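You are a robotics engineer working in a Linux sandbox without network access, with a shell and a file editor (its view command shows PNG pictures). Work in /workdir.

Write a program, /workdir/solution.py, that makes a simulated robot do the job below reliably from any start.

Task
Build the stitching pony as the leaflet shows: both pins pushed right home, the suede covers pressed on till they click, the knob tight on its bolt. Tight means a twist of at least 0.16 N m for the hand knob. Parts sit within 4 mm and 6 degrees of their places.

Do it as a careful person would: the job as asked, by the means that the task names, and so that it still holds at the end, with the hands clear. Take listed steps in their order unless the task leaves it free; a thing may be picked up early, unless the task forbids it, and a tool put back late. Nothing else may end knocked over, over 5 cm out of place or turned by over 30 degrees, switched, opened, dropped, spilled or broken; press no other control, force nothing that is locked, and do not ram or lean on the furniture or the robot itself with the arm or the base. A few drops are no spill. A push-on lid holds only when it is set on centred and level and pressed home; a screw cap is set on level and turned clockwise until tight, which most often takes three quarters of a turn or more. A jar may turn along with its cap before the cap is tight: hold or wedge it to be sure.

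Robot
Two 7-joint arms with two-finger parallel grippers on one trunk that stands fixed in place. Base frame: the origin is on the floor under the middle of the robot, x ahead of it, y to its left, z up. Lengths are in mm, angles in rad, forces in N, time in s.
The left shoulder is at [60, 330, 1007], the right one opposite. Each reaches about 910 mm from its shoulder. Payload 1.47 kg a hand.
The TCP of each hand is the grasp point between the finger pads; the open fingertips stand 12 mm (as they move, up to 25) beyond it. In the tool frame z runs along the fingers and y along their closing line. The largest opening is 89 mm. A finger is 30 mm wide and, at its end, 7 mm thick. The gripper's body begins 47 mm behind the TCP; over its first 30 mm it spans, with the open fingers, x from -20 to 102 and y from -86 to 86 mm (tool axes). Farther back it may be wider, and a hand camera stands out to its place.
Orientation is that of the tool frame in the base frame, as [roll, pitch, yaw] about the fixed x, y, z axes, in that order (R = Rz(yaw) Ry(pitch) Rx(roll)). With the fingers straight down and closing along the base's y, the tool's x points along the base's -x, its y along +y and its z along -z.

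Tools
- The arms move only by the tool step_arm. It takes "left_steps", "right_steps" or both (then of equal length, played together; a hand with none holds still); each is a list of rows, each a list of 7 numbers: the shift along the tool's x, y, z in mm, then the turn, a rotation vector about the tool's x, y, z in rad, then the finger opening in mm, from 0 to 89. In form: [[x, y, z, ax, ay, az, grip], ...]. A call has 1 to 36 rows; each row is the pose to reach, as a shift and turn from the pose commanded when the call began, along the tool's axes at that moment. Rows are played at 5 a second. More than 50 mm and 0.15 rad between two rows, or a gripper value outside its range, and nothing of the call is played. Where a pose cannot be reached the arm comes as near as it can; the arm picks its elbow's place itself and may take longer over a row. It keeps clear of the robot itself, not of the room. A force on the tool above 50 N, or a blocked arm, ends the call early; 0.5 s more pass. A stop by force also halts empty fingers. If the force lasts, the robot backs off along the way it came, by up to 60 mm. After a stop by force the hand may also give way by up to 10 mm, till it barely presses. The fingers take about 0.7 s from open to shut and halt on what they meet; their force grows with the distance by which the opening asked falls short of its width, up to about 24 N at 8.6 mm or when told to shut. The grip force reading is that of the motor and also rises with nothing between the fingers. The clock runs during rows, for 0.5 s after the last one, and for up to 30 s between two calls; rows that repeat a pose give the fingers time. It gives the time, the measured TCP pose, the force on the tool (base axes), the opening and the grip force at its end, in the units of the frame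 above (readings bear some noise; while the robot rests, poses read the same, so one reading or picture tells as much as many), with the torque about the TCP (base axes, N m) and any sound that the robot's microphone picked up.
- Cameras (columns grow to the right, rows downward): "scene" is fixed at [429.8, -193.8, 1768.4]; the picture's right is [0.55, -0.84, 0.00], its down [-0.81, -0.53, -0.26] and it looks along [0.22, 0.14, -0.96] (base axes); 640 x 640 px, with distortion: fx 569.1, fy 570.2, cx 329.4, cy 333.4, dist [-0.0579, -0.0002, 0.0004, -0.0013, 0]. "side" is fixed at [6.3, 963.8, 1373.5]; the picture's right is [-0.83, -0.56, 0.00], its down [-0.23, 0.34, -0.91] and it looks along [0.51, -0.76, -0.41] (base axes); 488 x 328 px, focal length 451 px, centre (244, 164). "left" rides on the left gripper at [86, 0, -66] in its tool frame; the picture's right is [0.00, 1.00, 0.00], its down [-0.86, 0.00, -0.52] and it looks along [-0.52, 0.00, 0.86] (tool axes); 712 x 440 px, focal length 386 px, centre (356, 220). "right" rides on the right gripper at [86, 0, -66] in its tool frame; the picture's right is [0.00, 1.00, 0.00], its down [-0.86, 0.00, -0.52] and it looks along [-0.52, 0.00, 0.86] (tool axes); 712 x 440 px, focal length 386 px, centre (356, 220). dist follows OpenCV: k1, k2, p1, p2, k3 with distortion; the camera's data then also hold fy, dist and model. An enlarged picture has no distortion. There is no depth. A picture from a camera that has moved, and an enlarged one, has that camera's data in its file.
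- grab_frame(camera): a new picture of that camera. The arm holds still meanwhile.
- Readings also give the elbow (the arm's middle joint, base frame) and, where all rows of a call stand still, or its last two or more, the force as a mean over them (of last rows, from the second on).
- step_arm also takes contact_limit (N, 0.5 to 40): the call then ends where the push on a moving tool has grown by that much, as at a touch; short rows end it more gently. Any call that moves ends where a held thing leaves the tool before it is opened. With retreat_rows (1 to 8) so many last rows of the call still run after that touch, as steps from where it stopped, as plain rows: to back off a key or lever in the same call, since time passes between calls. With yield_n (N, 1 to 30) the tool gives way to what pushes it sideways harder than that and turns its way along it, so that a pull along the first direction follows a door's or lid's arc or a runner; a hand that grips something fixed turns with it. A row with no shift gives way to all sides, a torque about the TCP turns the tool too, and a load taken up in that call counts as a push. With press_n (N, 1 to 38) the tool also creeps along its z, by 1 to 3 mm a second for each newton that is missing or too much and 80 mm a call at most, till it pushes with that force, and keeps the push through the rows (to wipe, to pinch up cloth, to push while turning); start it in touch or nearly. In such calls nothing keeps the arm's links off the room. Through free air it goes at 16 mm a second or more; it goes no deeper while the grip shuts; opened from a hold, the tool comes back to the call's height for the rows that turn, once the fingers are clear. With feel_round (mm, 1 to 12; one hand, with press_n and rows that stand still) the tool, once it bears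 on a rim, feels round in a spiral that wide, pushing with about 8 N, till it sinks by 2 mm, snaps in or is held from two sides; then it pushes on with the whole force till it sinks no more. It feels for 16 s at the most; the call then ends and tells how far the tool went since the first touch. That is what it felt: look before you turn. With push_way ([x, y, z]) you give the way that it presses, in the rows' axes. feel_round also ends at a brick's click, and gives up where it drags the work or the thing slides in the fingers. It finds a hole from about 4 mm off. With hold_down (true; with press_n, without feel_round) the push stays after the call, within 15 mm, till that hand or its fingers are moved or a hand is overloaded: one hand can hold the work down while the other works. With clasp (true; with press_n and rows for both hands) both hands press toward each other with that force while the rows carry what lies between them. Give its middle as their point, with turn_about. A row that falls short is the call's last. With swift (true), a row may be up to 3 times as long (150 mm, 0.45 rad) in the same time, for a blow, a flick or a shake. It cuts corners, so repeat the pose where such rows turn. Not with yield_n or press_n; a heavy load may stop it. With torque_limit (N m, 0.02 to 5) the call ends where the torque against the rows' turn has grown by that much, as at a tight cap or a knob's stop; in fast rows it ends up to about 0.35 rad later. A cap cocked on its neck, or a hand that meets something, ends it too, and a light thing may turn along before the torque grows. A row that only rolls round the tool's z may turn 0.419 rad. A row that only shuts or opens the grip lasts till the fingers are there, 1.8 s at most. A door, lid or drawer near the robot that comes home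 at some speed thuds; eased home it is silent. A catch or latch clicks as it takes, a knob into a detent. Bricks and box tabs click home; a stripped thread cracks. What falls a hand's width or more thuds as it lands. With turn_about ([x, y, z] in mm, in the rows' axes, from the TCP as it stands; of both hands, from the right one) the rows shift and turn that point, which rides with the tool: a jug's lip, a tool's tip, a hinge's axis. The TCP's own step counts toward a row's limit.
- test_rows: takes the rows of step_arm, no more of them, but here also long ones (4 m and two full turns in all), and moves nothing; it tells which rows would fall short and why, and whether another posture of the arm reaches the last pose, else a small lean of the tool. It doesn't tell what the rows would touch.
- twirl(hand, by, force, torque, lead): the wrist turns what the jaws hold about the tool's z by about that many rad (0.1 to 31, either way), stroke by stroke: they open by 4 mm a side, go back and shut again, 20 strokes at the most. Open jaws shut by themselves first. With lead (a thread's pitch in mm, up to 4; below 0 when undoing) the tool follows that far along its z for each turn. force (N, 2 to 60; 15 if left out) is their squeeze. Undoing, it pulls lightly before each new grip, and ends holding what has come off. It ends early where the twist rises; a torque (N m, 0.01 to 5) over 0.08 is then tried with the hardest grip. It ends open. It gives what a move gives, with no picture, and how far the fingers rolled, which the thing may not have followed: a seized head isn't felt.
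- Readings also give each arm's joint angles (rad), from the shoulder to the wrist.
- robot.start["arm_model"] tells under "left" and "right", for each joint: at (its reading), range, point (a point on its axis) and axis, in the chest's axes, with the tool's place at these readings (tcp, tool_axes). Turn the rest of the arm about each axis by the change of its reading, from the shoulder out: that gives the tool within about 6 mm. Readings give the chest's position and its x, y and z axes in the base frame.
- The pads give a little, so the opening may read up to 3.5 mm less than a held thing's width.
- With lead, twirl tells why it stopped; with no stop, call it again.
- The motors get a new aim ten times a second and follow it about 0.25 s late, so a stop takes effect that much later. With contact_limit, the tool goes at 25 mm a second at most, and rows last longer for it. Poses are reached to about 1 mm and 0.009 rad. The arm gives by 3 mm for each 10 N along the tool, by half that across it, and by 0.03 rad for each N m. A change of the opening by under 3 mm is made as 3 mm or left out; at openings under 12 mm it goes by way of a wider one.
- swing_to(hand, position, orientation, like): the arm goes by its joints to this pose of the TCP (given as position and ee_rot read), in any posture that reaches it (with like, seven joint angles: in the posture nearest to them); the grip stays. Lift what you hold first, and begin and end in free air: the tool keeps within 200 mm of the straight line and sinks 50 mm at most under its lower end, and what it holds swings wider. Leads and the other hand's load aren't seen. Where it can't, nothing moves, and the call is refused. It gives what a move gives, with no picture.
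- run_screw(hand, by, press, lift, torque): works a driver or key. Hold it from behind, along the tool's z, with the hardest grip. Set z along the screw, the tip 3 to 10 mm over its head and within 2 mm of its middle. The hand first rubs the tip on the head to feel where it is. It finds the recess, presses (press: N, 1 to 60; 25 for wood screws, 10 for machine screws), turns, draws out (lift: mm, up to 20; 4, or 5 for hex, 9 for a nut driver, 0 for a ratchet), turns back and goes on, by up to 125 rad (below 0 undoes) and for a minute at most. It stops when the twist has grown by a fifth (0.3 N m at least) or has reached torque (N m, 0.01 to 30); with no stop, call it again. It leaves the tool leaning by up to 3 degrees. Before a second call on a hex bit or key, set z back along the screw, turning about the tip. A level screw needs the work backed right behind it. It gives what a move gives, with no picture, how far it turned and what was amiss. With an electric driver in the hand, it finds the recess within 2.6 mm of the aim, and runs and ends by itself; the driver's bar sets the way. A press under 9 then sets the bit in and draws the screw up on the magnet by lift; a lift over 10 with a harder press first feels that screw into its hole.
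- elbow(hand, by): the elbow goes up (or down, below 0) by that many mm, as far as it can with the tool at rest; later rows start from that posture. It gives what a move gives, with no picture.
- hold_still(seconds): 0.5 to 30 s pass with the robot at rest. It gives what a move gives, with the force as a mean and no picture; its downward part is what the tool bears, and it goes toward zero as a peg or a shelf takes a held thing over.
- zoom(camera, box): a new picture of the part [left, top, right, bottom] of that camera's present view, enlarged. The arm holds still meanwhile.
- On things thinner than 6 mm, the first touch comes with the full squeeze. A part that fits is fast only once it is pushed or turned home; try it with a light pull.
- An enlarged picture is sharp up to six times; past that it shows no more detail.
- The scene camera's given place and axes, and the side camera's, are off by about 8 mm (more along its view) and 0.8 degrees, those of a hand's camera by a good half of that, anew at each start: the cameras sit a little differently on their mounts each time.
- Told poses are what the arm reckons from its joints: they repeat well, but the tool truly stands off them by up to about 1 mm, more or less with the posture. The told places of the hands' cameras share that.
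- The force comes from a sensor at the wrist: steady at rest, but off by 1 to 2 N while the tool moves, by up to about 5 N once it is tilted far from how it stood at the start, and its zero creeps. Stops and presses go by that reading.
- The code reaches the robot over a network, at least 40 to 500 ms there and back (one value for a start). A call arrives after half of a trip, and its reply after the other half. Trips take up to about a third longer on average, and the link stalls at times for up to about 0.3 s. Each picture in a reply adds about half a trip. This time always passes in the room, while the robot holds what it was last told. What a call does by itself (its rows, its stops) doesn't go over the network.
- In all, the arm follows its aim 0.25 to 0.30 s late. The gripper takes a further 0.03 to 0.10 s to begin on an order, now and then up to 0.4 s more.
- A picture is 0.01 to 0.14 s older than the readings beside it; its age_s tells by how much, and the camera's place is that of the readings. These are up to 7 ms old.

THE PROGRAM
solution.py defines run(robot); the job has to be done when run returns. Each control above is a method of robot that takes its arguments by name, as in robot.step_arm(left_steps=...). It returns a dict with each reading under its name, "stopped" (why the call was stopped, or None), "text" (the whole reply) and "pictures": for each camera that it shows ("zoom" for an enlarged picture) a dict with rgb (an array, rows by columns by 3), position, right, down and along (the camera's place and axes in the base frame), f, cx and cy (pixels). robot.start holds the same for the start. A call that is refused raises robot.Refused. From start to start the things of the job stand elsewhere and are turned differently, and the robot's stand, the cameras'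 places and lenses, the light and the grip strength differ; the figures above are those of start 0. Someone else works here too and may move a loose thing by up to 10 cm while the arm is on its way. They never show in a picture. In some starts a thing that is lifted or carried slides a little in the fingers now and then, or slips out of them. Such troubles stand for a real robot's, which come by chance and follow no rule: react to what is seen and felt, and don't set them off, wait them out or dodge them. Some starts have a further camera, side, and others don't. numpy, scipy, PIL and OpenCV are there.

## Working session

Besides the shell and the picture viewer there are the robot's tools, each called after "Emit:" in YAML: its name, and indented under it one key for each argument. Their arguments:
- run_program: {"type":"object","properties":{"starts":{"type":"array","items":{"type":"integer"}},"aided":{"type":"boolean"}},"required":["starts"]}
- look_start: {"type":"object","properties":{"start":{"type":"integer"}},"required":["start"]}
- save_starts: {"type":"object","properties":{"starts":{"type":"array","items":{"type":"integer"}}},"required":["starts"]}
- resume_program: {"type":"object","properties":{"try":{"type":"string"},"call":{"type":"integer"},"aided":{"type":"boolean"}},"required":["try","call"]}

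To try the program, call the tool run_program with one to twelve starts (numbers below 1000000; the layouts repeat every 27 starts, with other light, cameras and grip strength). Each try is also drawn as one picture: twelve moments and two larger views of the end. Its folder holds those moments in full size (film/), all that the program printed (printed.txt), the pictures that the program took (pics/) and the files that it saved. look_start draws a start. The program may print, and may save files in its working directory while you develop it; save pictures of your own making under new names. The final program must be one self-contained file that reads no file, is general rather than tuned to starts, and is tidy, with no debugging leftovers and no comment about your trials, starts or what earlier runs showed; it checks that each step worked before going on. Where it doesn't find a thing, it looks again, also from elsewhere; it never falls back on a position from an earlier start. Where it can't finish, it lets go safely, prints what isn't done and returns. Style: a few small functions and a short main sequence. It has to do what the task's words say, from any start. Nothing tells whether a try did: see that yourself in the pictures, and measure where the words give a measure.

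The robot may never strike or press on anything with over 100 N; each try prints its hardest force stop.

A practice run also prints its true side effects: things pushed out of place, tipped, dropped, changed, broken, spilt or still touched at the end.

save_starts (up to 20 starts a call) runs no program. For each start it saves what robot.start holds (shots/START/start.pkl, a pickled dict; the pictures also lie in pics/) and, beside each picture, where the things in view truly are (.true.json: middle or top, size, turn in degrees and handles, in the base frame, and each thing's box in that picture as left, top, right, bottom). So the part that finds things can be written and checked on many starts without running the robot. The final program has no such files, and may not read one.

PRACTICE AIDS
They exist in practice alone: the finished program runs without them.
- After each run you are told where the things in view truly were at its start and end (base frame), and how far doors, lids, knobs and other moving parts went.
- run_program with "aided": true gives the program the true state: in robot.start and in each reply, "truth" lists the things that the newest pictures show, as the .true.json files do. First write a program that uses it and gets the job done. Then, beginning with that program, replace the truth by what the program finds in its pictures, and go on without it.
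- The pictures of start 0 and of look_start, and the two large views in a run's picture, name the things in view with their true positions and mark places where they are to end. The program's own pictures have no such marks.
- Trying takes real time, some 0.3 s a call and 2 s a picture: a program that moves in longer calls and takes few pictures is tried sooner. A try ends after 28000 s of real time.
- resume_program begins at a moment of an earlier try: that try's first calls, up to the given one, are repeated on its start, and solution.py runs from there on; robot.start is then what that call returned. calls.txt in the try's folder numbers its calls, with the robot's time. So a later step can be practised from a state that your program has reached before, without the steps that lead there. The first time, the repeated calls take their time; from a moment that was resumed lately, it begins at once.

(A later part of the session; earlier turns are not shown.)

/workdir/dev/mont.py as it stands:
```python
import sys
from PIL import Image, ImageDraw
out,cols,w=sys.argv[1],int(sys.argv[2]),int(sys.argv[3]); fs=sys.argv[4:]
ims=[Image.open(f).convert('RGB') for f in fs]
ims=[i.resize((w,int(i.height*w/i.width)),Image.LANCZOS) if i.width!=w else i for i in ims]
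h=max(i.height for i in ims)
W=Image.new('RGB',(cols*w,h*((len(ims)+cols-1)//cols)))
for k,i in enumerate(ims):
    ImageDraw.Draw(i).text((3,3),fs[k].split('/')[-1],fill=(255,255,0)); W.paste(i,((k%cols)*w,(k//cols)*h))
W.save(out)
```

View /workdir/runs/050_start22/film.png

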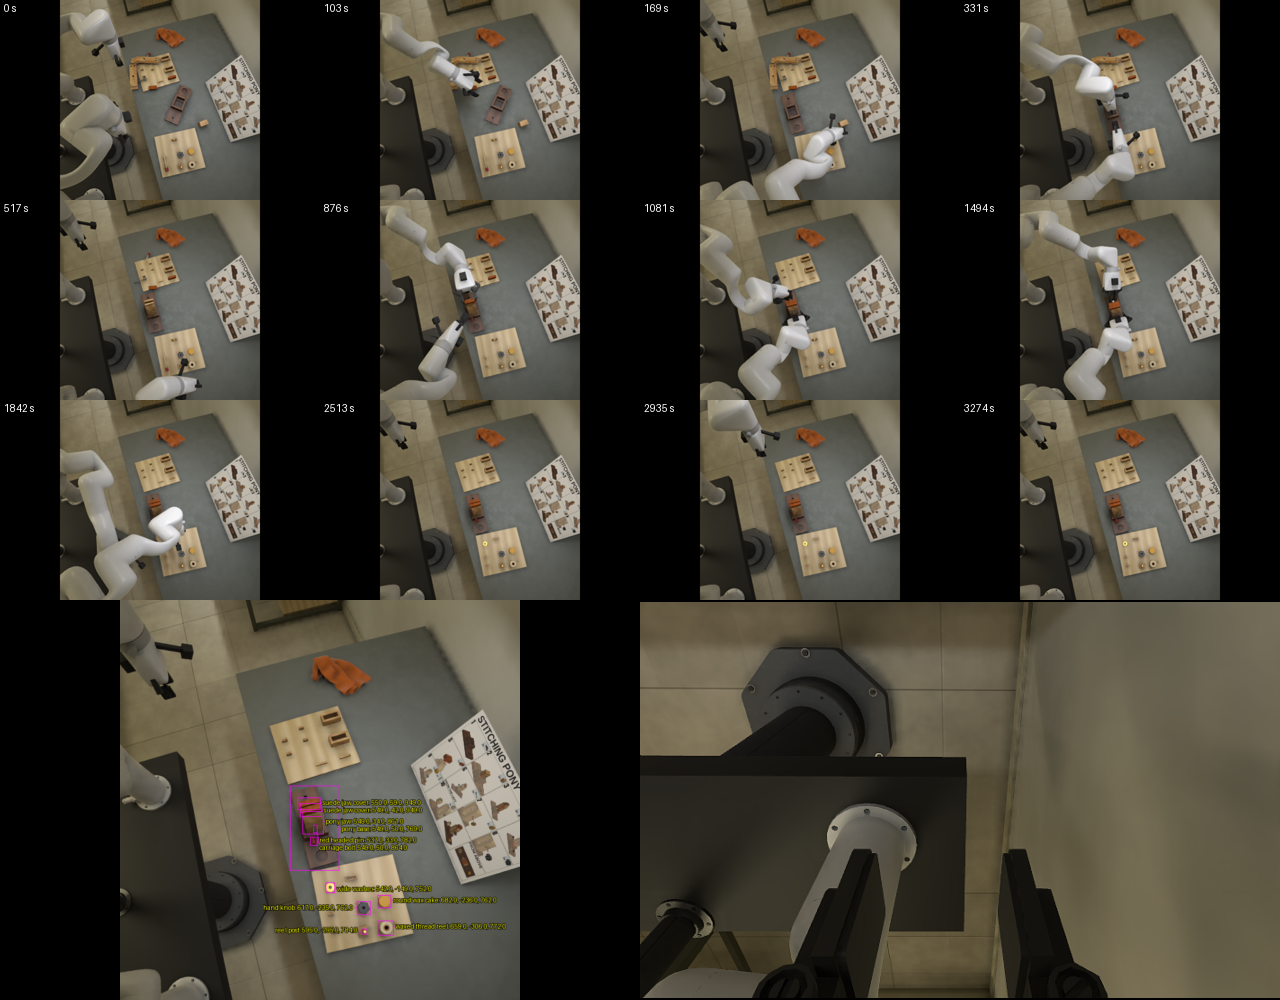

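```bash
cd /workdir && cat src/b_parts.py src/c_vision.py src/d_find.py
```

```text
# ---------------------------------------------------------------- the parts and the gripper (mm)

TABLE = 740.0
SIDES = (1, -1)


def block(x, y, dx, dy, top, foot=9):
    return box((x - dx / 2, x + dx / 2), (y - dy / 2, y + dy / 2), (foot, top))


def walls(x, y, outer, inner, top, foot=9):
    (a, b), (c, d) = outer, inner
    return [block(x, y + s * (b + d) / 4, a, (b - d) / 2, top, foot) for s in SIDES] + [
        block(x + s * (a + c) / 4, y, (a - c) / 2, d, top, foot) for s in SIDES]


def cradle(x, y, slot, floor):
    return [block(x, y, 8, slot + 8, floor)] + [block(x, y + s * (slot / 2 + 2), 8, 4, floor + 6, floor) for s in SIDES]


def bores(radius, x, y, z):
    return [mark(ring(radius, 0, 12), s * X, (s * x, k * y, z)) for s in SIDES for k in SIDES]


SHAPES = {
    "base": Shape(
        [block(0, 0, 260, 90, 18, 0), *walls(0, 0, (87.1, 75.5), (63.3, 50.7), 57.9, 18)]
        + [block(s * 23.55, 0, 16.2, 50.7, 25.8, 18) for s in SIDES],
        [mark(ring(5.1, 0, 12), Z, (-100, 0, 18)), mark(ring(19, 0), Z, (100, 0, 18))]
        + [mark(ring(5, 0, 12), s * k * X, (s * x, -12 * s, 43)) for s in SIDES for k, x in ((1, 43.55), (-1, 31.65))]),
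    "spacer": Shape([np.r_[block(0, 0, 30, 50, 56, 4), block(0, 0, 28, 48, 0, 0)]], bores(4.8, 15, 12, 25)),
    "jaw": Shape(
        [np.r_[block(0, 0, 16, 50, 130, 4), block(0, 0, 13.4, 47.4, 0, 0)],
         prism([(-8, 130), (8, 130), (22, 164), (22, 170), (6, 170), (-8, 146)], 25),
         np.r_[block(14, 0, 8, 48, 188.5, 170), block(14, 0, 5, 46, 190, 190)]],
        bores(4.8, 8, 12, 17) + [mark(oblong(5.3, 5.3), s * X, (s * 8, 0, 100)) for s in SIDES]),
    "pin": Shape([lathe((8, -20), (9, -19), (9, 0)), lathe((4, 0), (4, 66.5), (1.8, 74))], step=2),
    "cover": Shape([block(0, 0, 14.5, 54.5, 24.4, 0)],
                   [mark(oblong(24.4, 4.5), -Z, 0 * Z)] + [mark([26 * X, -26 * X], s * X, (s * 7.25, 0, 21.3)) for s in SIDES], step=2),
    "bolt": Shape([lathe((4, -11.5), (8, -10), (11, -8), (11, 0)), block(0, 0, 10.1, 10.1, 12, 0), lathe((4, 12), (4, 83), (2.9, 84.2))], step=2),
    "washer": Shape([lathe((13.7, -2.8), (13.7, 2.8))], [mark(ring(4.6, 0), s * Z, s * 2.8 * Z) for s in SIDES], step=2),
    "knob": Shape(
        [lathe((9.5, 0), (9.5, 10)), lathe((15.7, 10), (15.7, 27))]
        + [np.r_[ring(4, 10.1, 16), ring(4, 26.9, 16)] + p for p in ring(14, 0, 6)],
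        [mark(ring(4.2, 0), Z, 27 * Z), mark(ring(4.2, 0), -Z, 0 * Z)], step=2),
    "post": Shape([lathe((4.2, 0), (5, 0.8), (5, 69.2), (4.2, 70))], step=2),
    "wax": Shape([lathe((17.5, 0), (17.9, 1), (17.9, 24), (16, 26))], step=2),
    "reel": Shape([lathe((16.8, 0), (18.5, 2.7), (18.5, 43.3), (16.8, 46))],
                  [mark(ring(r, 0), s * Z, (23 + 23 * s) * Z) for r in (5.4, 9.2) for s in SIDES], step=2),
    "jaw board": Shape(
        [block(0, 0, 240, 260, 9, 0), *walls(-70, 85, (34, 68), (18, 52), 37), *walls(20, 85, (34, 68), (18, 52), 37),
         block(85, 85, 7, 40, 19), block(85, 0, 7, 40, 19), *cradle(-70, -25, 9, 20), *cradle(-20, -25, 9, 20),
         *cradle(-40, -95, 12, 19), *cradle(15, -95, 9, 20)], step=5),
    "parts board": Shape(
        [block(0, 0, 240, 260, 9, 0), *walls(-75, -15, (15, 37), (7, 29), 16), block(0, -15, 7, 7, 15),
         block(80, -15, 28, 28, 29), block(80, 85, 8, 8, 15), *cradle(13, -95, 9, 20), *cradle(63, -95, 9, 20)], step=5),
    "board": Shape([block(0, 0, 240, 260, 9, 0)], step=5),
    "leaflet": Shape([prism([(-141, 0), (141, 0), (0, 268)], 210)], step=12),
    "trunk": Shape([box((-200, 120), (-150, 150), (0, 1150))], step=500),
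    "wall": Shape([box((-500, 1500), (-300, 0), (0, 2000))], step=500),
}


def fingertip(width):
    """How far the fingertips stand beyond the TCP: they swing forward as they shut."""
    return np.sqrt(55**2 - (width / 2 - 9) ** 2) - 30.2


@functools.cache
def fingers(width):
    tip, y, solids = fingertip(width), width / 2, []
    for s in SIDES:
        solids += [np.vstack([box((-x, x), (s * y, s * (y + 6)), (tip - z,)) for x, z in ((11.5, 0), (14.5, 1.5), (16, 5), (16, 41))]),
                   box((-8.5, 8.5), (s * (y + 6), s * (y + 11)), (tip - 41, tip - 6)),
                   box((-14, 14), (s * (y + 3), s * (y + 20)), (tip - 56, tip - 37))]
    return Shape(solids)


@functools.cache
def palm(width):
    tip, y = fingertip(width), width / 2
    links = [np.r_[box((-14, 14), (s * (y + 3), s * (y + 34)), (tip - 68, tip - 52)),
                   box((-9, 9), (s * 15, s * (y + 41)), (-97, -78))] for s in SIDES]
    body = np.r_[box((-20, 30), (-40, 40), (-47,)), box((-26, 32), (-52, 52), (-80,)), ring(41, -150, 12)]
    camera = prism([(73, -72), (96, -59), (109, -84), (85, -100)], 15)
    strut = prism([(33, -115), (33, -128), (86, -94), (80, -85)], 6)
    wrist = np.r_[ring(41, -150, 12), ring(41, -200, 12)]
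    return Shape([*links, body, camera, strut, wrist, box((-57, -28), (-18, 18), (-122, -78))], step=10)


@functools.cache
def hand_points(width, step):
    return np.r_[fingers(width).spread(step), palm(width).spread(1.6 * step + 4)]


@functools.cache
def fingertips(width):
    points = fingers(width).spread(5)
    return points[points[:, 2] > fingertip(width) - 4]


# ---------------------------------------------------------------- fitting shapes to pictures

def lens():
    return Thing("lens", np.eye(4), Balls(np.zeros((1, 3)), np.zeros(1)))


class View:
    """A picture without distortion. Its lens is a Thing whose pose corrects the camera's told place."""

    def __init__(self, picture, lens, blockers=()):
        self.f, self.lens, self.blockers = picture["f"], lens, list(blockers)
        self.centre, self.colours = np.array([picture["cx"], picture["cy"]]) - 0.5, {}
        axes = np.c_[picture["right"], picture["down"], picture["along"]]
        self.told = pose(Rotation.from_matrix(axes).as_matrix(), picture["position"])
        self.levels = [cv2.GaussianBlur(np.array(picture["rgb"], np.uint8), (0, 0), 0.7)]
        for _ in range(3):
            self.levels.append(cv2.pyrDown(self.levels[-1]))

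    @property
    def T(self):
        return self.told @ self.lens.T

    @property
    def eye(self):
        return self.T[:3, 3]

    def loosen(self):
        """Give this view a lens of its own, for the arm's error in this posture."""
        self.lens = Thing("own lens", self.lens.T, self.lens.shape)

    def project(self, points):
        local = apply(inv(self.T), points)
        return self.f * local[..., :2] / np.maximum(local[..., 2:], 1) + self.centre, local[..., 2]

    def covers(self, pixels, border=0):
        height, width = self.levels[0].shape[:2]
        u, v = pixels[..., 0], pixels[..., 1]
        return (u > border) & (v > border) & (u < width - 1 - border) & (v < height - 1 - border)


def in_sight(points, eye, things, margin=1.0):
    """Which points no thing hides from the eye."""
    seen, centre = np.ones(len(points), bool), points.mean(0)
    spread, sight = norm(points - centre, axis=1).max(), centre - eye
    for thing in things:
        nearest = eye + sight * np.clip((thing.middle - eye) @ sight / (sight @ sight), 0, 1)
        if norm(thing.middle - nearest) < thing.shape.radius + spread + margin:
            seen &= ~thing.hides(points, eye, margin)
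    return seen


def edge_offsets(view, pixels, tangents, reach):
    """How far (px) across each pixel's tangent the likeliest edge lies, and how sure that is."""
    level = int(np.clip(np.log2(reach / 6), 0, 3))
    scale, normals = 2**level, tangents[:, ::-1] * [1, -1]
    count = int(2 * reach / scale) + 3
    steps = np.arange(-count, count + 1) / 2
    lines = pixels[:, None] / scale + steps[:, None] * normals[:, None]
    profile = np.mean([cv2.remap(view.levels[level], (lines + k * tangents[:, None]).astype(np.float32), None,
                                 cv2.INTER_CUBIC, borderMode=cv2.BORDER_REPLICATE) for k in (-1.5, 0, 1.5)], axis=0)
    slope = norm((profile[:, 2:] - profile[:, :-2]) / (profile.mean(1, keepdims=True) + 25), axis=2)
    before, here, after, steps = slope[:, :-2], slope[:, 1:-1], slope[:, 2:], steps[2:-2]
    merit = ((here >= after) & (here > before)) * np.sqrt(here) * np.exp(-(steps * scale / reach) ** 2)
    best = np.arange(len(pixels)), merit.argmax(1)
    a, b, c = before[best], here[best], after[best]
    offsets = steps[best[1]] + np.clip((a - c) / np.minimum(a - 2 * b + c, -1e-6), -1, 1) / 4
    return offsets * scale, np.clip((b - 0.02) / 0.06, 0, 1) * (merit[best] > 0)


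def match_edges(view, thing, reach, others):
    """For the thing's edges in sight: point, direction across, offset (mm), sureness and pixel size (mm)."""
    pixel, depth = view.project(thing.middle)
    if depth < 20 or not view.covers(pixel, -view.f * thing.shape.radius / depth):
        return None
    edges = thing.shape.outline(apply(inv(thing.T), view.eye))
    points = apply(thing.T, edges[:, :3])
    pixels, depth = view.project(points)
    keep = view.covers(pixels, 4) & (depth > 20)
    if keep.sum() > 2:
        keep &= in_sight(points, view.eye, [other for other in (*others, *view.blockers) if other is not thing])
    if keep.sum() < 3:
        return None
    points, pixels, size = points[keep], pixels[keep], depth[keep] / view.f
    tangents = unit(view.project(points + 0.1 * edges[keep, 3:6] @ thing.T[:3, :3].T)[0] - pixels)
    offsets, sure = edge_offsets(view, pixels, tangents, max(2.5, reach / np.median(size)))
    normals = tangents[:, ::-1] * [1, -1]
    across = np.c_[normals, -((pixels - view.centre) * normals).sum(1) / view.f] @ view.T[:3, :3].T
    return points, across, offsets * size, sure, size


def trust(turns, shifts, T=np.eye(4), lever=(0, 0, 0)):
    """The weight of a pose known to these standard deviations along the axes of T, at this lever from the thing's middle."""
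    A = np.kron(np.eye(2), T[:3, :3].T)
    A[3:, :3] = T[:3, :3].T @ np.cross(np.eye(3), lever).T
    return A.T @ np.diag(np.r_[np.ones(3) * turns, np.ones(3) * shifts] ** -2.0) @ A


def moved(thing, start):
    return np.r_[rotvec(thing.T @ inv(start.T)), thing.middle - start.middle]


LOOSE = trust(0.15, 10)
LEVEL = trust((0.001, 0.001, 0.2), (10, 10, 0.7))
MOUNT = trust(0.015, 8)
DRIFT = trust(0.003, 1.5)
FINE = (4, 2.5, 1.5, 1.2)


def fit(free, views, reaches, others=()):
    """Move the free things and lenses, given with their trust, until their edges lie on the pictures' edges."""
    slots = {thing: slice(6 * k, 6 * k + 6) for k, thing in enumerate(free)}
    starts, prior = {thing: thing.at(thing.T) for thing in free}, block_diag(*free.values())
    bodies = [thing for thing in free if "lens" not in thing.kind]
    for reach in reaches:
        rows = [np.zeros((1, len(prior) + 2))]
        for view, thing in itertools.product(views, bodies):
            if found := match_edges(view, thing, reach, [*others, *bodies]):
                points, across, offsets, sure, size = found
                row, R = np.zeros((len(points), len(prior))), view.told[:3, :3]
                row[:, slots[thing]] = np.c_[np.cross(points - thing.middle, across), across]
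                if view.lens in free:
                    row[:, slots[view.lens]] = -np.c_[np.cross(points - view.eye, across) @ R, across @ R]
                rows.append(np.c_[row, offsets, 0.1 * sure / (0.2**2 + size**2)])
        rows = np.vstack(rows)
        J, offsets, weights = rows[:, :-2], rows[:, -2], rows[:, -1]
        pull, step = prior @ np.concatenate([moved(*pair) for pair in starts.items()]), np.zeros(len(prior))
        for share in (1, 0.6, 0.4, 0.25, 0.25):
            JW = J.T * (weights / (1 + ((offsets - J @ step) / (reach * share)) ** 2) ** 2)
            step = np.linalg.solve(JW @ J + prior, JW @ offsets - pull)
        for thing, slot in slots.items():
            thing.T = shift(step[slot][3:]) @ turn(step[slot][:3], thing.middle) @ thing.T


def confirmed(thing, views, others):
    """For each of the thing's edge samples in sight, how well the pictures confirm it, from 0 to 1."""
    marks = [np.zeros(5)]
    for view in views:
        if found := match_edges(view, thing, 1.2, others):
            _, _, offsets, sure, size = found
            marks.append(sure * np.exp(-((offsets / (0.6 + size)) ** 2)))
    return np.concatenate(marks)


Match = collections.namedtuple("Match", "thing share evidence")


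def best_fit(guesses, views, weight, reaches, others, expected=None, lead=0):
    """Fit each guess at a thing. Gives the one with the most evidence; the first guess has the given lead."""
    matches = []
    for guess in guesses:
        fit({guess: weight}, views, reaches, others)
        marks, surprise = confirmed(guess, views, others), moved(guess, expected or guess)
        matches.append(Match(guess, marks.mean(), (marks - 0.45).sum() - min(surprise @ weight @ surprise, 15)))
    return max(matches, key=lambda match: match.evidence + lead * (match is matches[0]))


# ---------------------------------------------------------------- finding things

# Colours from shade to light, as log(red/green), log(green/blue) and log(green), all relative to the table's grey.
WOOD, BRASS = ((0.35, 0.55, -0.7), (0.19, 0.22, 0.35)), ((0.45, 1.28, -0.4), (0.32, 0.55, -0.33))
PALE = ((0.16, 0.28, 0.18), (0.12, 0.15, 0.45))
COLOURS = {
    "table": ((0, 0, -0.5), (0, 0, 0.15)), "leaflet": ((0.08, 0.1, 0.2), (0.06, 0.05, 0.7)), "board": PALE, "jaw board": PALE, "parts board": PALE,
    "base": ((0.42, 0.35, -1.3), (0.16, 0, -0.05)), "spacer": WOOD, "jaw": WOOD, "pin": ((1.07, 0.21, -1.09), (0.6, -0.02, -0.37)),
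    "cover": ((0.76, 1.06, -1.28), (0.6, 0.58, -0.24)), "bolt": ((0.12, 0.2, -0.62), (0.01, -0.04, 0.41)), "washer": BRASS,
    "knob": ((0.18, 0.29, -1.15), (0.01, -0.1, -0.47)), "post": BRASS, "wax": ((0.43, 1.12, -0.48), (0.24, 0.62, 0.41)),
    "reel": ((0.22, 0.43, -0.4), (0.09, 0.13, 0.49))}

# Which of its own directions points up when a part is at rest.
RESTS = {"spacer": (Z, -Z, X, Y), "jaw": (Z, X, -X, Y, -Y), "cover": (Z, -Z, X, Y), "pin": (X, X, X, Z), "bolt": (X, X, X, Z),
         "washer": (X, Z), "knob": (Z, Z, -Z, X), "post": (Z, X), "wax": (Z, Z, X), "reel": (Z, Z, X)}
SIGHTS = unit(np.vstack([Z, -Z] + [ring(np.sin(a), np.cos(a), round(16 * np.sin(a))) for a in rad(np.arange(1, 8) * 22.5)]))


def tint(rgb):
    r, g, b = np.moveaxis(np.log(rgb + np.float32(6)), -1, 0)
    return np.stack([r - g, g - b, g], -1)


def set_grey(views):
    """Tell the views' lens how the table's top looks through it: it is the bluest thing there."""
    grid, found = box(np.arange(500, 900, 12), np.arange(-500, 500, 12), (TABLE,)), []
    for view in views:
        pixels, depth = view.project(grid)
        u, v = pixels[view.covers(pixels) & (depth > 0)].astype(int).T
        found.append(tint(view.levels[0][v, u]))
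    found = np.vstack(found)
    warmth = found[:, :2].sum(1)
    views[0].lens.grey = np.median(found[warmth < np.percentile(warmth, 10) + 0.06], axis=0)


def colour_map(view, kind):
    """How likely each pixel of the half-size picture shows this kind of thing."""
    if not view.colours:
        scale = np.array([0.03, 0.06, 0.2], np.float32)
        tints = (tint(view.levels[1]) - view.lens.grey.astype(np.float32)) / scale
        for colour in set(COLOURS.values()):
            a, b = np.array(colour, np.float32) / scale
            along = np.clip((tints - a) @ (b - a) / ((b - a) @ (b - a)), 0, 1)[..., None]
            view.colours[colour] = (1 + ((tints - a - along * (b - a)) ** 2).sum(-1) / 4) ** -3
        total = sum(view.colours.values()) + 0.01
        view.colours = {colour: (255 * odds / total).astype(np.uint8) for colour, odds in view.colours.items()}
    return view.colours[COLOURS[kind]]


def grain(image):
    """The picture's edges as vectors of twice their gradient's angle, at most 1 long."""
    gx, gy = (cv2.Sobel(image, cv2.CV_32F, k, 1 - k) / (8 * (image + np.float32(25))) for k in (1, 0))
    edges = np.dstack([(gx**2 - gy**2).sum(2), (2 * gx * gy).sum(2)])
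    return edges / (norm(edges, axis=2, keepdims=True) + 0.06**2)


@functools.cache
def sketches(kind):
    """Per line of sight: 32 edge points, their tangents and 16 points in the coloured part, in homogeneous columns."""
    shape = SHAPES[kind]
    skin = shape.skin[shape.skin[:, 2] < 0] if kind == "pin" else shape.skin
    inner = 0.85 * skin[np.random.default_rng(0).choice(len(skin), 16)] + 0.15 * skin.mean(0)
    table = []
    for sight in SIGHTS:
        edges = shape.outline(shape.middle + 600 * sight)
        edges = edges[np.linspace(0, len(edges) - 1, 32).astype(int)]
        table.append(np.c_[np.r_[edges[:, 3:6], edges[:, :3], inner], np.arange(80) >= 32].T)
    return np.array(table, np.float32)


def unexplained(view, known):
    """A half-size mask that is 0 where the picture shows a hand or a known thing that others don't lie on."""
    mask = np.ones(view.levels[1].shape[:2], np.float32)
    for thing in (*known, *view.blockers):
        if thing.kind in (*RESTS, "leaflet", "fingers"):
            for hull in thing.shape.hulls:
                pixels, depth = view.project(apply(thing.T, hull.points))
                if depth.min() > 10:
                    cv2.fillConvexPoly(mask, cv2.convexHull((pixels / 2).round().astype(np.int32)), 0)
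    return mask


class Clues:
    """What the views show of the colour and the edges of a kind of thing, where no known thing explains it."""

    def __init__(self, kind, views, known, near):
        self.kind, self.shape, self.views, self.known = kind, SHAPES[kind], views, known
        self.sizes = [norm(view.eye - near) / view.f for view in views]
        self.masks, self.colours = [unexplained(view, known) for view in views], []
        for view, size, mask in zip(views, self.sizes, self.masks):
            colour = colour_map(view, kind) * mask / 255
            self.colours.append(mask * (colour - 0.7 * cv2.blur(colour, (int(1.3 * self.shape.radius / size),) * 2)))

    def focus(self, blur):
        """Take the edges from pictures whose pixels are about this wide (mm)."""
        self.edges = []
        for view, size, mask in zip(self.views, self.sizes, self.masks):
            level = int(np.clip(np.log2(blur / size) + 0.5, 1, 3))
            edges = grain(view.levels[level])
            mask = cv2.resize(cv2.erode(mask, None), edges.shape[1::-1], interpolation=cv2.INTER_AREA)
            self.edges.append((2**level, np.dstack([edges * mask[..., None], mask])))

    def likeness(self, poses):
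        total, count = np.zeros(len(poses)), np.ones(len(poses))
        for view, (scale, edges), colour in zip(self.views, self.edges, self.colours):
            M = (inv(view.T) @ poses)[:, :3].astype(np.float32)
            middle = M @ np.r_[self.shape.middle, 1]
            size = view.f / np.maximum(middle[:, 2:], 1)
            seen = view.covers(size * middle[:, :2] + view.centre, -0.5 * size[:, 0] * self.shape.radius) & (middle[:, 2] > 50)
            if seen.any():
                local = M[seen] @ sketches(self.kind)[(np.einsum("nij,ni->nj", M[seen, :, :3], middle[seen]) @ SIGHTS.T).argmin(1)]
                flat = local[:, :2, 32:] / np.maximum(local[:, 2:, 32:], 1)
                du, dv = np.moveaxis(local[:, :2, :32] - flat[..., :32] * local[:, 2:, :32], 1, 0)
                u, v = np.moveaxis(np.float32(view.f) * flat + view.centre[:, None].astype(np.float32), 1, 0)
                cos, sin, shown = cv2.split(cv2.remap(edges, u[:, :32] / scale, v[:, :32] / scale, cv2.INTER_LINEAR))
                total[seen] += ((cos * (dv**2 - du**2) - 2 * sin * du * dv) / (du**2 + dv**2 + 1e-6)).mean(1)
                total[seen] += cv2.remap(colour, u[:, 32:] / 2, v[:, 32:] / 2, cv2.INTER_LINEAR).mean(1)
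                count[seen] += 0.3 + 0.7 * shown.mean(1)
        return total / count

    def best(self, poses, count, apart):
        """The best poses that stay out of the known things, without those that put the shape nearly where a better one does."""
        scores = self.likeness(poses)
        order = np.argsort(-scores)[:20 * count]
        clash = (gap(carry(poses[order], sketches(self.kind)[0, :3, 64:].T), self.known, 1, False) < -0.3).mean(1)
        poses = poses[order[np.argsort(clash - scores[order])]]
        axes = poses[:, :3, :3] * (self.shape.high - self.shape.low) / 2
        marks = np.c_[carry(poses, np.array([self.shape.middle, self.shape.skin.mean(0)])).reshape(-1, 6),
                      (axes @ np.swapaxes(axes, 1, 2)).reshape(-1, 9) / self.shape.radius / 2]
        chosen, free = [], np.ones(len(poses), bool)
        while free.any() and len(chosen) < count:
            chosen.append(free.argmax())
            free &= norm(marks - marks[chosen[-1]], axis=1) > apart
        return poses[chosen]

    def spots(self, area, count, random):
        """Random points low over the area, mostly where the views agree on the colour."""
        step = 5 if self.kind in RESTS else 15
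        grid = np.stack(np.meshgrid(*(np.arange(*span, step) for span in area), TABLE + np.array([8, 20, 35])), -1)
        grid, votes, seen = grid.reshape(len(grid), -1, 3), 0, 1
        for view, colour in zip(self.views, self.colours):
            pixels = view.project(grid)[0]
            votes, seen = votes + cv2.remap(colour, (pixels / 2).astype(np.float32), None, cv2.INTER_LINEAR), seen + view.covers(pixels)
        odds = (np.maximum(votes / seen, 0).ravel() + 0.02) ** 2
        return grid.reshape(-1, 3)[random.choice(len(odds), count, p=odds / odds.sum())] + random.uniform(-step / 2, step / 2, (count, 3))


def lowest(shape, poses):
    return (poses[:, 2, :3] @ shape.corners.T).min(1) + poses[:, 2, 3]


def rest_poses(kind):
    return np.array([inv(frame(up, X + Y + Z)) for up in RESTS.get(kind, (Z,))])


def guesses(kind, spots, random):
    """Random poses in which this kind of thing covers the spots and rests on the table or a little above it."""
    count, loose = len(spots), kind in RESTS
    spin, tilt = random.uniform(0, 2 * np.pi, (2, count)), loose * random.choice((0, 0.2), count) * random.normal(size=count)
    poses = np.tile(np.eye(4), (count, 1, 1))
    poses[:, :3, :3] = about_z(spin[0]) @ about_y(tilt) @ about_z(spin[1])
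    poses = poses @ random.choice(rest_poses(kind), count)
    poses[:, :3, 3] = spots - np.einsum("nij,nj->ni", poses[:, :3, :3], random.choice(sketches(kind)[0, :3, 64:].T, count))
    poses[:, 2, 3] += TABLE - lowest(SHAPES[kind], poses) + loose * random.choice((0, 9, 9, 16), count)
    return poses


def jiggled(kind, poses, by, random):
    """For each pose itself and eleven others near it."""
    shape, poses = SHAPES[kind], np.repeat(poses, 12, axis=0)
    steps = random.normal(0, by, (len(poses), 6)) * random.choice((0, 0, 1, 2), (len(poses), 6))
    steps *= 1 if kind in RESTS else (0, 0, 1, 1, 1, 0)
    steps[::12] = 0
    middles = carry(poses, shape.middle[None])[:, 0]
    poses[:, :3, :3] = Rotation.from_rotvec(steps[:, :3] / shape.radius).as_matrix() @ poses[:, :3, :3]
    poses[:, :3, 3] = middles + steps[:, 3:] - poses[:, :3, :3] @ shape.middle
    poses[:, 2, 3] += np.maximum(TABLE - lowest(shape, poses), 0)
    return poses


def candidates(kind, views, area, known, random):
    """A few likely poses for a thing of this kind in the area: random guesses that have climbed to where they look best."""
    clues = Clues(kind, views, known, np.r_[np.mean(area, axis=1), TABLE])
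    poses = guesses(kind, clues.spots(area, 12000, random), random)
    for share, count in ((1, 120), (2, 40), (3, 12)):
        blur = clues.shape.radius**0.5 / share
        clues.focus(blur)
        poses = clues.best(poses, count, 2 * blur)
        for _ in range(10):
            tries = jiggled(kind, poses, 0.7 * blur, random)
            poses = tries[12 * np.arange(len(poses)) + clues.likeness(tries).reshape(-1, 12).argmax(1)]
    return clues.best(poses, 3, 4 * blur)


def lookalikes(thing):
    """The thing as it is, and turned or slid in the ways that leave its outline nearly the same."""
    turns = {"spacer": (X, X / 2, -X / 2), "jaw": (Z,), "cover": (X,), "knob": (X, Z / 6), "wax": (X,), "bolt": (Z / 4,),
             "base": (Z,), "board": (Z / 2,)}.get(thing.kind, ())
    slides = (-7, 7) if thing.kind in ("jaw", "pin", "bolt", "post") else ()
    centre = thing.shape.middle * (Z if thing.kind == "jaw" else 1)
    return [thing.at(thing.T @ T) for T in [turn(np.pi * way, centre) for way in (0 * Z, *turns)] + [shift(by * Z) for by in slides]]


def coloured(thing, views, others):
    """Whether the pictures show a part's colour where it is thought to be. The post shines too much to tell."""
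    points, odds = apply(thing.T, sketches(thing.kind)[0, :3, 64:].T), [np.zeros(1)]
    for view in views:
        pixels, depth = view.project(points)
        u, v = (pixels[view.covers(pixels) & (depth > 20) & in_sight(points, view.eye, [*others, *view.blockers])] / 2).astype(int).T
        odds.append(colour_map(view, thing.kind)[v, u] / 255)
    return thing.kind not in RESTS or thing.kind == "post" or np.concatenate(odds).mean() > 0.12


def refine(guesses, views, known, random):
    """The best match on or near one of the guesses at a thing."""
    kind = guesses[0].kind
    weight, reaches = LOOSE if kind in RESTS else LEVEL, np.array([1, 0.6, 0.35, 0.2]) * SHAPES[kind].radius ** 0.5
    thing = best_fit([thing for thing in guesses if coloured(thing, views, known)] or guesses, views, weight, reaches[:3], known).thing
    thing, share, _ = match = best_fit(lookalikes(thing), views, weight, reaches[kind != "board":], known)
    if kind in RESTS and 0.4 < share and (share < 0.8 or len(views) < 3):
        poses = np.array([each.T for each in (lookalikes(thing) if len(views) < 3 else [thing])])
        match = best_fit(list(map(thing.at, jiggled(kind, poses, 4, random))), views, weight, reaches[1:], known)
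    return match if coloured(match.thing, views, known) else Match(match.thing, 0, -np.inf)


SURE, CERTAIN = 0.6, 0.88


def find(kind, views, area, known, random, hints=(), searches=2):
    """The likeliest thing of this kind, from the hints or else in the area, and the share of its edges that is confirmed."""
    shape, best = hints[0].shape if hints else None, refine(hints, views, known, random) if hints else None
    for search in range(searches):
        if best and best.share > (CERTAIN if kind in RESTS and search == 0 else SURE):
            break
        match = refine([Thing(kind, T, shape) for T in candidates(kind, views, area, known, random)], views, known, random)
        best = match if not best or match.evidence > best.evidence + 2 else best
    return best.thing, best.share
```

```bash
cd /workdir && cat src/h_look.py src/z_main.py; ls runs/050_start22/pics | grep png | wc -l;  ls runs/050_start22/pics | grep png | tail -60 | tr '\n' ' '
```

```text
# ---------------------------------------------------------------- looking at the table

WORKTOP = np.array([(330, 1000), (-750, 750)])
BOARDS = ("board", "jaw board", "parts board")
PARTS = ("jaw", "jaw", "spacer", "cover", "cover", "knob", "wax", "reel", "post", "washer", "pin", "pin", "bolt")


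def around(point, radius):
    return point[:2, None] + (-radius, radius)


def boards(cell):
    """The two boards, the left one first."""
    return sorted(cell.loose(*BOARDS), key=lambda board: -board.middle[1])


def table_front(cell):
    """How near to the robot the table surely reaches, and its middle between the boards."""
    return min(apply(b.T, b.shape.corners)[:, 0].min() for b in boards(cell)), np.mean([b.middle[1] for b in boards(cell)])


def looks(arm, target, distance, directions):
    """The views from as many of the directions as the arm can reach."""
    views = []
    if arm.other.span is None:
        arm.other.park()
    for direction in directions:
        with contextlib.suppress(NoWay):
            views.append(arm.look(target, distance, np.array(direction)))
    return views


def table_views(cell):
    cell.park()
    views = [cell.picture(thing.middle + 40 * X, 260) for thing in (*boards(cell), cell.base)]
    for arm, board, s in zip(cell.arms, boards(cell), SIDES):
        views += looks(arm, board.middle + (30, -30 * s, 20), 380, ((-0.9, 0.3 * s, 1), (0, 0.7 * s, 1), Z, (-0.3, -0.8 * s, 1)))
        views += looks(arm, cell.base.middle, 300, ((0, 0.2 * s, 1), (-0.9, 0, 1)))
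    return views


def tile_views(cell):
    """All that the fixed camera sees of the table, piece by piece."""
    front, middle = table_front(cell)
    spots = box(front + np.array([130, 430]), middle + np.array([-480, -160, 160, 480]), (TABLE,))
    cell.park()
    return [cell.picture(spot, 230) for spot in spots if cell.scene.covers(cell.scene.project(spot)[0], -20)]


def nearer_arm(cell, thing):
    return cell.left if thing.middle[1] > table_front(cell)[1] / 2 else cell.right


def high_views(cell, thing):
    arm, spot = nearer_arm(cell, thing), np.r_[thing.middle[:2], TABLE]
    cell.park()
    return [cell.picture(spot, 260), *looks(arm, spot, 360, ((-0.7, 0, 1), (0, 0.6, 1), (0, -0.6, 1)))]


def close_views(cell, thing):
    """Two views from different sides, one of them onto a face with holes."""
    arm = nearer_arm(cell, thing)
    home = unit((arm.chain.shoulder - thing.middle) * (1, 1, 0))
    faces = [s * thing.T[:3, :3] @ normal for _, normal in thing.shape.marks for s in SIDES]
    face = max([face for face in faces if abs(face[2]) < 0.7] or [home], key=lambda face: face @ home)
    side = np.cross(Z, face)
    distance = np.clip(2.7 * thing.shape.radius, 150, 280)
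    directions = np.array([face + Z, 0.6 * np.sign(side @ home + 1e-6) * side - 0.2 * face + Z])
    return looks(arm, thing.middle, distance, directions + cell.random.normal(0, 0.12, (2, 3)))


def rough_layout(cell):
    """Find the big things in the fixed camera's picture. Till the parts are known, the arms keep above them all."""
    cell.things = [Thing("clutter", np.eye(4), Shape([box(*WORKTOP, (TABLE, TABLE + 200))], step=500))]
    cell.park()
    views, found = [cell.picture(np.array([600, 0, TABLE]), 5000)], []
    set_grey(views)
    for kind in ("board", "board", "base", "leaflet"):
        found.append(find(kind, views, WORKTOP + [[200 * (kind == "leaflet")], [0]], found, cell.random, searches=1)[0])
    cell.things, cell.base = cell.things + found, found[2]
    cell.front, middle = table_front(cell)
    cell.things += [Thing("wall", shift(0, middle - 660, 0)), Thing("trunk", np.eye(4))]
    return views


def calibrate(things, views, reaches):
    """Correct the cameras' places by things that lie level on the table."""
    fit({**dict.fromkeys(things, LEVEL), **{view.lens: MOUNT for view in views}}, views, reaches)


def exact_layout(cell, views):
    """Measure the big things, and tell the boards apart."""
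    for each in {view.lens for view in views}:
        set_grey([view for view in views if view.lens is each])
    plain, (leaflet,) = boards(cell), cell.loose("leaflet")
    calibrate((*plain, cell.base), views, (25, 18, 12, 8, 5, 3))
    cell.base, found = find("base", views, WORKTOP, [], cell.random, [cell.base])[0], []
    for kind in ("parts board", "jaw board"):
        hints = [Thing(kind, b.T @ S) for b in plain for S in spins(4) if all(norm(b.middle - t.middle) > 100 for t in found)]
        found.append(find(kind, views[::2], WORKTOP, found, cell.random, hints)[0])
    calibrate((*found, cell.base), views, (4, 3, 2, 1.2, 1.2))
    leaflet = find("leaflet", views, WORKTOP + [[200], [0]], found, cell.random, [leaflet], 1)[0]
    cell.things = [cell.base, *found, leaflet, *cell.loose("wall", "trunk")]


def survey(cell, repeats=2):
    """Find all things and calibrate the cameras; once more if the base has been moved meanwhile."""
    exact_layout(cell, views := rough_layout(cell) + table_views(cell))
    corners = np.vstack([apply(thing.T, thing.shape.corners) for thing in (cell.base, *boards(cell))])
    area, close = np.c_[corners.min(0) - 40, corners.max(0) + (140, 40, 0)][:2], []
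    for kind in PARTS:
        thing, share = find(kind, views[1:], area, cell.known(), cell.random)
        thing.sure = share > SURE
        cell.things.append(thing)
    for arm, s in zip(cell.arms[::-1], SIDES):
        close += looks(arm, cell.base.middle + 20 * Z, 150, ((-0.8, 0, 1), (0, -0.7 * s, 1), (0, 0.4 * s, 1)))
    calibrate((cell.base, *boards(cell)), views + close, (3, 2, 1.2, 1.2))
    if repeats and confirmed(cell.base, close, cell.known()).mean() < 0.6:
        cell.park()
        survey(cell, repeats - 1)
    return True


def held_near(cell, thing):
    """The thing as the boards' holders close to it would hold it."""
    held = [thing.at(board.T @ place) for kind, place, _ in HOLDERS.get(thing.kind, ()) for board in cell.loose(kind)]
    return [each for each in held if norm(each.middle - thing.middle) < 25]


def agreement(thing, views, others):
    """The share of the thing's edges that is confirmed if each view may have been taken from a little aside."""
    for view in views:
        view.loosen()
    fit({(copy := thing.at(thing.T)): LOOSE, **{view.lens: DRIFT for view in views}}, views, FINE, others)
    return confirmed(copy, views, others).mean()


def locate(cell, thing):
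    """Make sure where a thing is: from close by, else from higher up round its last place, else over the whole table."""
    def search(views, area, searches):
        copy, others = cell.looks_of(thing)
        found, share = find(thing.kind, views, area, others, cell.random, [copy, *held_near(cell, copy)], searches)
        return found, agreement(found, views, others) - 0.03 if 0.45 < share < SURE and len(views) == 2 else share

    for wider in (None, high_views, tile_views, table_views)[not thing.sure:]:
        if wider:
            thing.sure = False
            found, share = search(wider(cell, thing), around(thing.middle, 220), 3) if wider is high_views else search(wider(cell), WORKTOP, 3)
            if share < 0.5:
                continue
            cell.move(thing, found.T)
            thing.sure = True
        found, share = search(close_views(cell, thing), around(thing.middle, 60), 1)
        if share > SURE:
            square = thing.kind == "bolt" and np.abs(found.T[2, :2]).max() > 0.9
            cradled = square and any(norm(held.middle - found.middle) < 5 for held in held_near(cell, found))
            return cell.move(thing, frame(found.T[:3, 2], Z, found.T[:3, 3]) if cradled else found.T)
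    thing.sure = False
    raise Trouble(f"the {thing.kind} is nowhere to be seen")


# ---------------------------------------------------------------- the job

ORDER = ("spacer", "jaw", "jaw", "pin", "pin", "cover", "cover", "bolt", "washer", "knob", "wax", "post", "reel")


def stage_load(arm, lift):
    """Put the load on a free spot that this hold can serve, letting go so high above it."""
    thing, choice, seats = arm.load, (inv(arm.hold)[None], np.array([arm.span]), np.zeros(1)), {}
    for seat in stages(arm.cell, thing):
        seat.place = shift(0, 0, lift) @ seat.place
        seats[station := seat.station(arm, thing, choice)] = seat
        station.prices += seat.price / 2
    if seats and (plan := cheapest([(station, station) for station in seats])):
        put(plan, seats[plan.target])


def set_down(arm):
    """Put the load on a free spot, or failing that right below."""
    for lift in (0, 6, 14):
        with contextlib.suppress(Trouble):
            if arm.load:
                stage_load(arm, lift)
    if arm.load:
        if "reach" in (arm.line(shift(0, 0, TABLE - arm.T[2, 3]) @ arm.aim, 4, contact_limit=5) or ""):
            raise Trouble(f"there is no place to put the {arm.load.kind} down")
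        let_go(arm)


def clear_hands(cell):
    """Let go of everything safely and park the arms."""
    for arm in sorted(cell.arms, key=lambda arm: bool(arm.load)):
        arm.reserve()
        if arm.span is not None and (not arm.load or arm.load.fast):
            let_go(arm)
        elif not arm.parked:
            arm.back_off()
        if arm.load:
            set_down(arm)
        with contextlib.suppress(Trouble):
            arm.park()
    cell.park()


def fetch(cell, thing, seats):
    """Move a part to one of the seats; failing that, to a stage for a new grasp, or else make room round it. Gives the seat."""
    if thing.kind == "cover" and (other := stuck_in(cell, thing)):
        locate(cell, other)
        raise Trouble(f"the {other.kind} seems to be stuck in the cover")
    other = burden(cell, thing) or hindrance(cell, thing, seats)
    found = not other and plan_move(cell, thing, seats)
    if not found and (other := other or neighbour(cell, thing)):
        locate(cell, thing := other)
        found = plan_move(cell, thing, [])
    if not found:
        raise Trouble(f"no hand can get at the {thing.kind}")
    pick(found[0], thing)
    put(*found)
    return found[1]


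def lay_base(cell):
    """Turn the base so that each hand can work on one of its ends. Gives whether it lies so."""
    locate(cell, cell.base)
    seats = base_seats(cell)
    if base_price(cell, cell.base.T) < seats[0].price + 1.5:
        cell.base.place = np.eye(4)
        return True
    fetch(cell, cell.base, seats)


def is_home(thing, seat):
    if thing.kind == "knob":
        return seat.short(thing) < -5
    return thing.fast if thing.kind == "cover" else seat.short(thing) < (7 if thing.kind in ("bolt", "washer") else 3.5)


def install(cell, kind):
    """Work on the next loose part of this kind. Gives whether it is built."""
    thing, seats = next_part(cell, kind)
    cell.snapping = thing if kind == "cover" else None
    if not see_sunk(cell, thing, seats):
        locate(cell, thing)
        see_sunk(cell, thing, seats)
    seat = min(seats, key=lambda seat: seat.short(thing))
    if not thing.fast and (kind == "knob" or not is_home(thing, seat) and seat.short(thing) > ENOUGH.get(kind, 0)):
        if (seat := fetch(cell, thing, seats)) not in seats:
            return False
    if kind == "knob":
        tighten(cell, thing, seat)
    elif kind in ENOUGH and not thing.fast and (kind == "cover" or seat.short(thing) > 1.5) and seat.short(thing) < ENOUGH[kind] + 3:
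        press(cell, thing, seat)
    if not is_home(thing, seat):
        raise Trouble(f"the {kind} isn't home")
    if kind != "knob":
        thing.T = cell.base.T @ seat.place
    cell.add(thing, seat.place)
    return True


def build(cell, kind):
    """Work toward one more part of this kind, on a base that lies well. Gives whether it is built."""
    return (cell.built("base") or lay_base(cell)) and install(cell, kind)


def recover(cell, seen):
    """Clear the hands, and look again for what has got out of sight and for the base."""
    clear_hands(cell)
    if cell.built(*RESTS):
        locate(cell, cell.base)
    elif cell.built("base"):
        cell.base.place = None
    for thing in seen:
        if not thing.sure:
            with contextlib.suppress(Trouble):
                locate(cell, thing)


def persist(cell, step, *arguments):
    """Repeat a step until it tells that it is done, and start afresh after each trouble."""
    troubled = False
    for _ in range(14):
        try:
            if troubled:
                recover(cell, seen)
            troubled, seen = False, cell.known()
            if step(cell, *arguments):
                return
        except (Trouble, ValueError) as trouble:
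            print(f"Starting this step afresh: {trouble}")
            troubled = True
    raise Trouble("it failed too often")


def run(robot):
    cell = Cell(robot)
    try:
        persist(cell, survey)
        for kind in ORDER:
            persist(cell, build, kind)
        print("The pony is built.")
    except Trouble as trouble:
        print(f"Stopped, as {trouble}. Not done:", ", ".join(ORDER[len(cell.built(*RESTS)):]))
    with contextlib.suppress(Trouble):
        clear_hands(cell)
859
823_zoom.png 828_left.png 829_right.png 830_zoom.png 840_left.png 841_right.png 842_zoom.png 849_left.png 850_right.png 851_zoom.png 853_left.png 854_right.png 855_zoom.png 863_left.png 864_right.png 865_zoom.png 873_left.png 874_right.png 875_zoom.png 877_left.png 878_right.png 879_zoom.png 887_left.png 888_right.png 889_zoom.png 897_left.png 898_right.png 899_zoom.png 901_left.png 902_right.png 903_zoom.png 911_left.png 912_right.png 913_zoom.png 920_left.png 921_right.png 922_zoom.png 924_left.png 925_right.png 926_zoom.png 935_left.png 936_right.png 937_zoom.png 944_left.png 945_right.png 946_zoom.png 948_left.png 949_right.png 950_zoom.png 958_left.png 959_right.png 960_zoom.png 968_left.png 969_right.png 970_zoom.png 985_left.png 987_left.png 991_left.png 996_left.png 998_left.png 
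```

```bash
cd /workdir && ls runs/050_start22/pics | grep png | sort -n | tail -45 | tr '\n' ' '; python3 dev/mont.py /tmp/m.jpg 4 420 $(ls runs/050_start22/pics/*.png | sort -t/ -k4 -n | tail -32)
```

```text
2161_left.png 2163_left.png 2165_left.png 2167_left.png 2172_right.png 2175_right.png 2177_right.png 2179_right.png 2182_right.png 2184_right.png 2188_right.png 2194_right.png 2199_left.png 2201_left.png 2204_zoom.png 2206_right.png 2208_right.png 2210_right.png 2213_right.png 2216_right.png 2218_zoom.png 2219_zoom.png 2220_zoom.png 2221_zoom.png 2222_zoom.png 2223_zoom.png 2224_zoom.png 2225_zoom.png 2226_zoom.png 2227_zoom.png 2228_zoom.png 2231_left.png 2234_left.png 2236_left.png 2238_left.png 2240_left.png 2242_left.png 2247_right.png 2250_right.png 2252_right.png 2254_right.png 2258_right.png 2260_right.png 2264_right.png 2267_right.png 
```

View /tmp/m.jpg

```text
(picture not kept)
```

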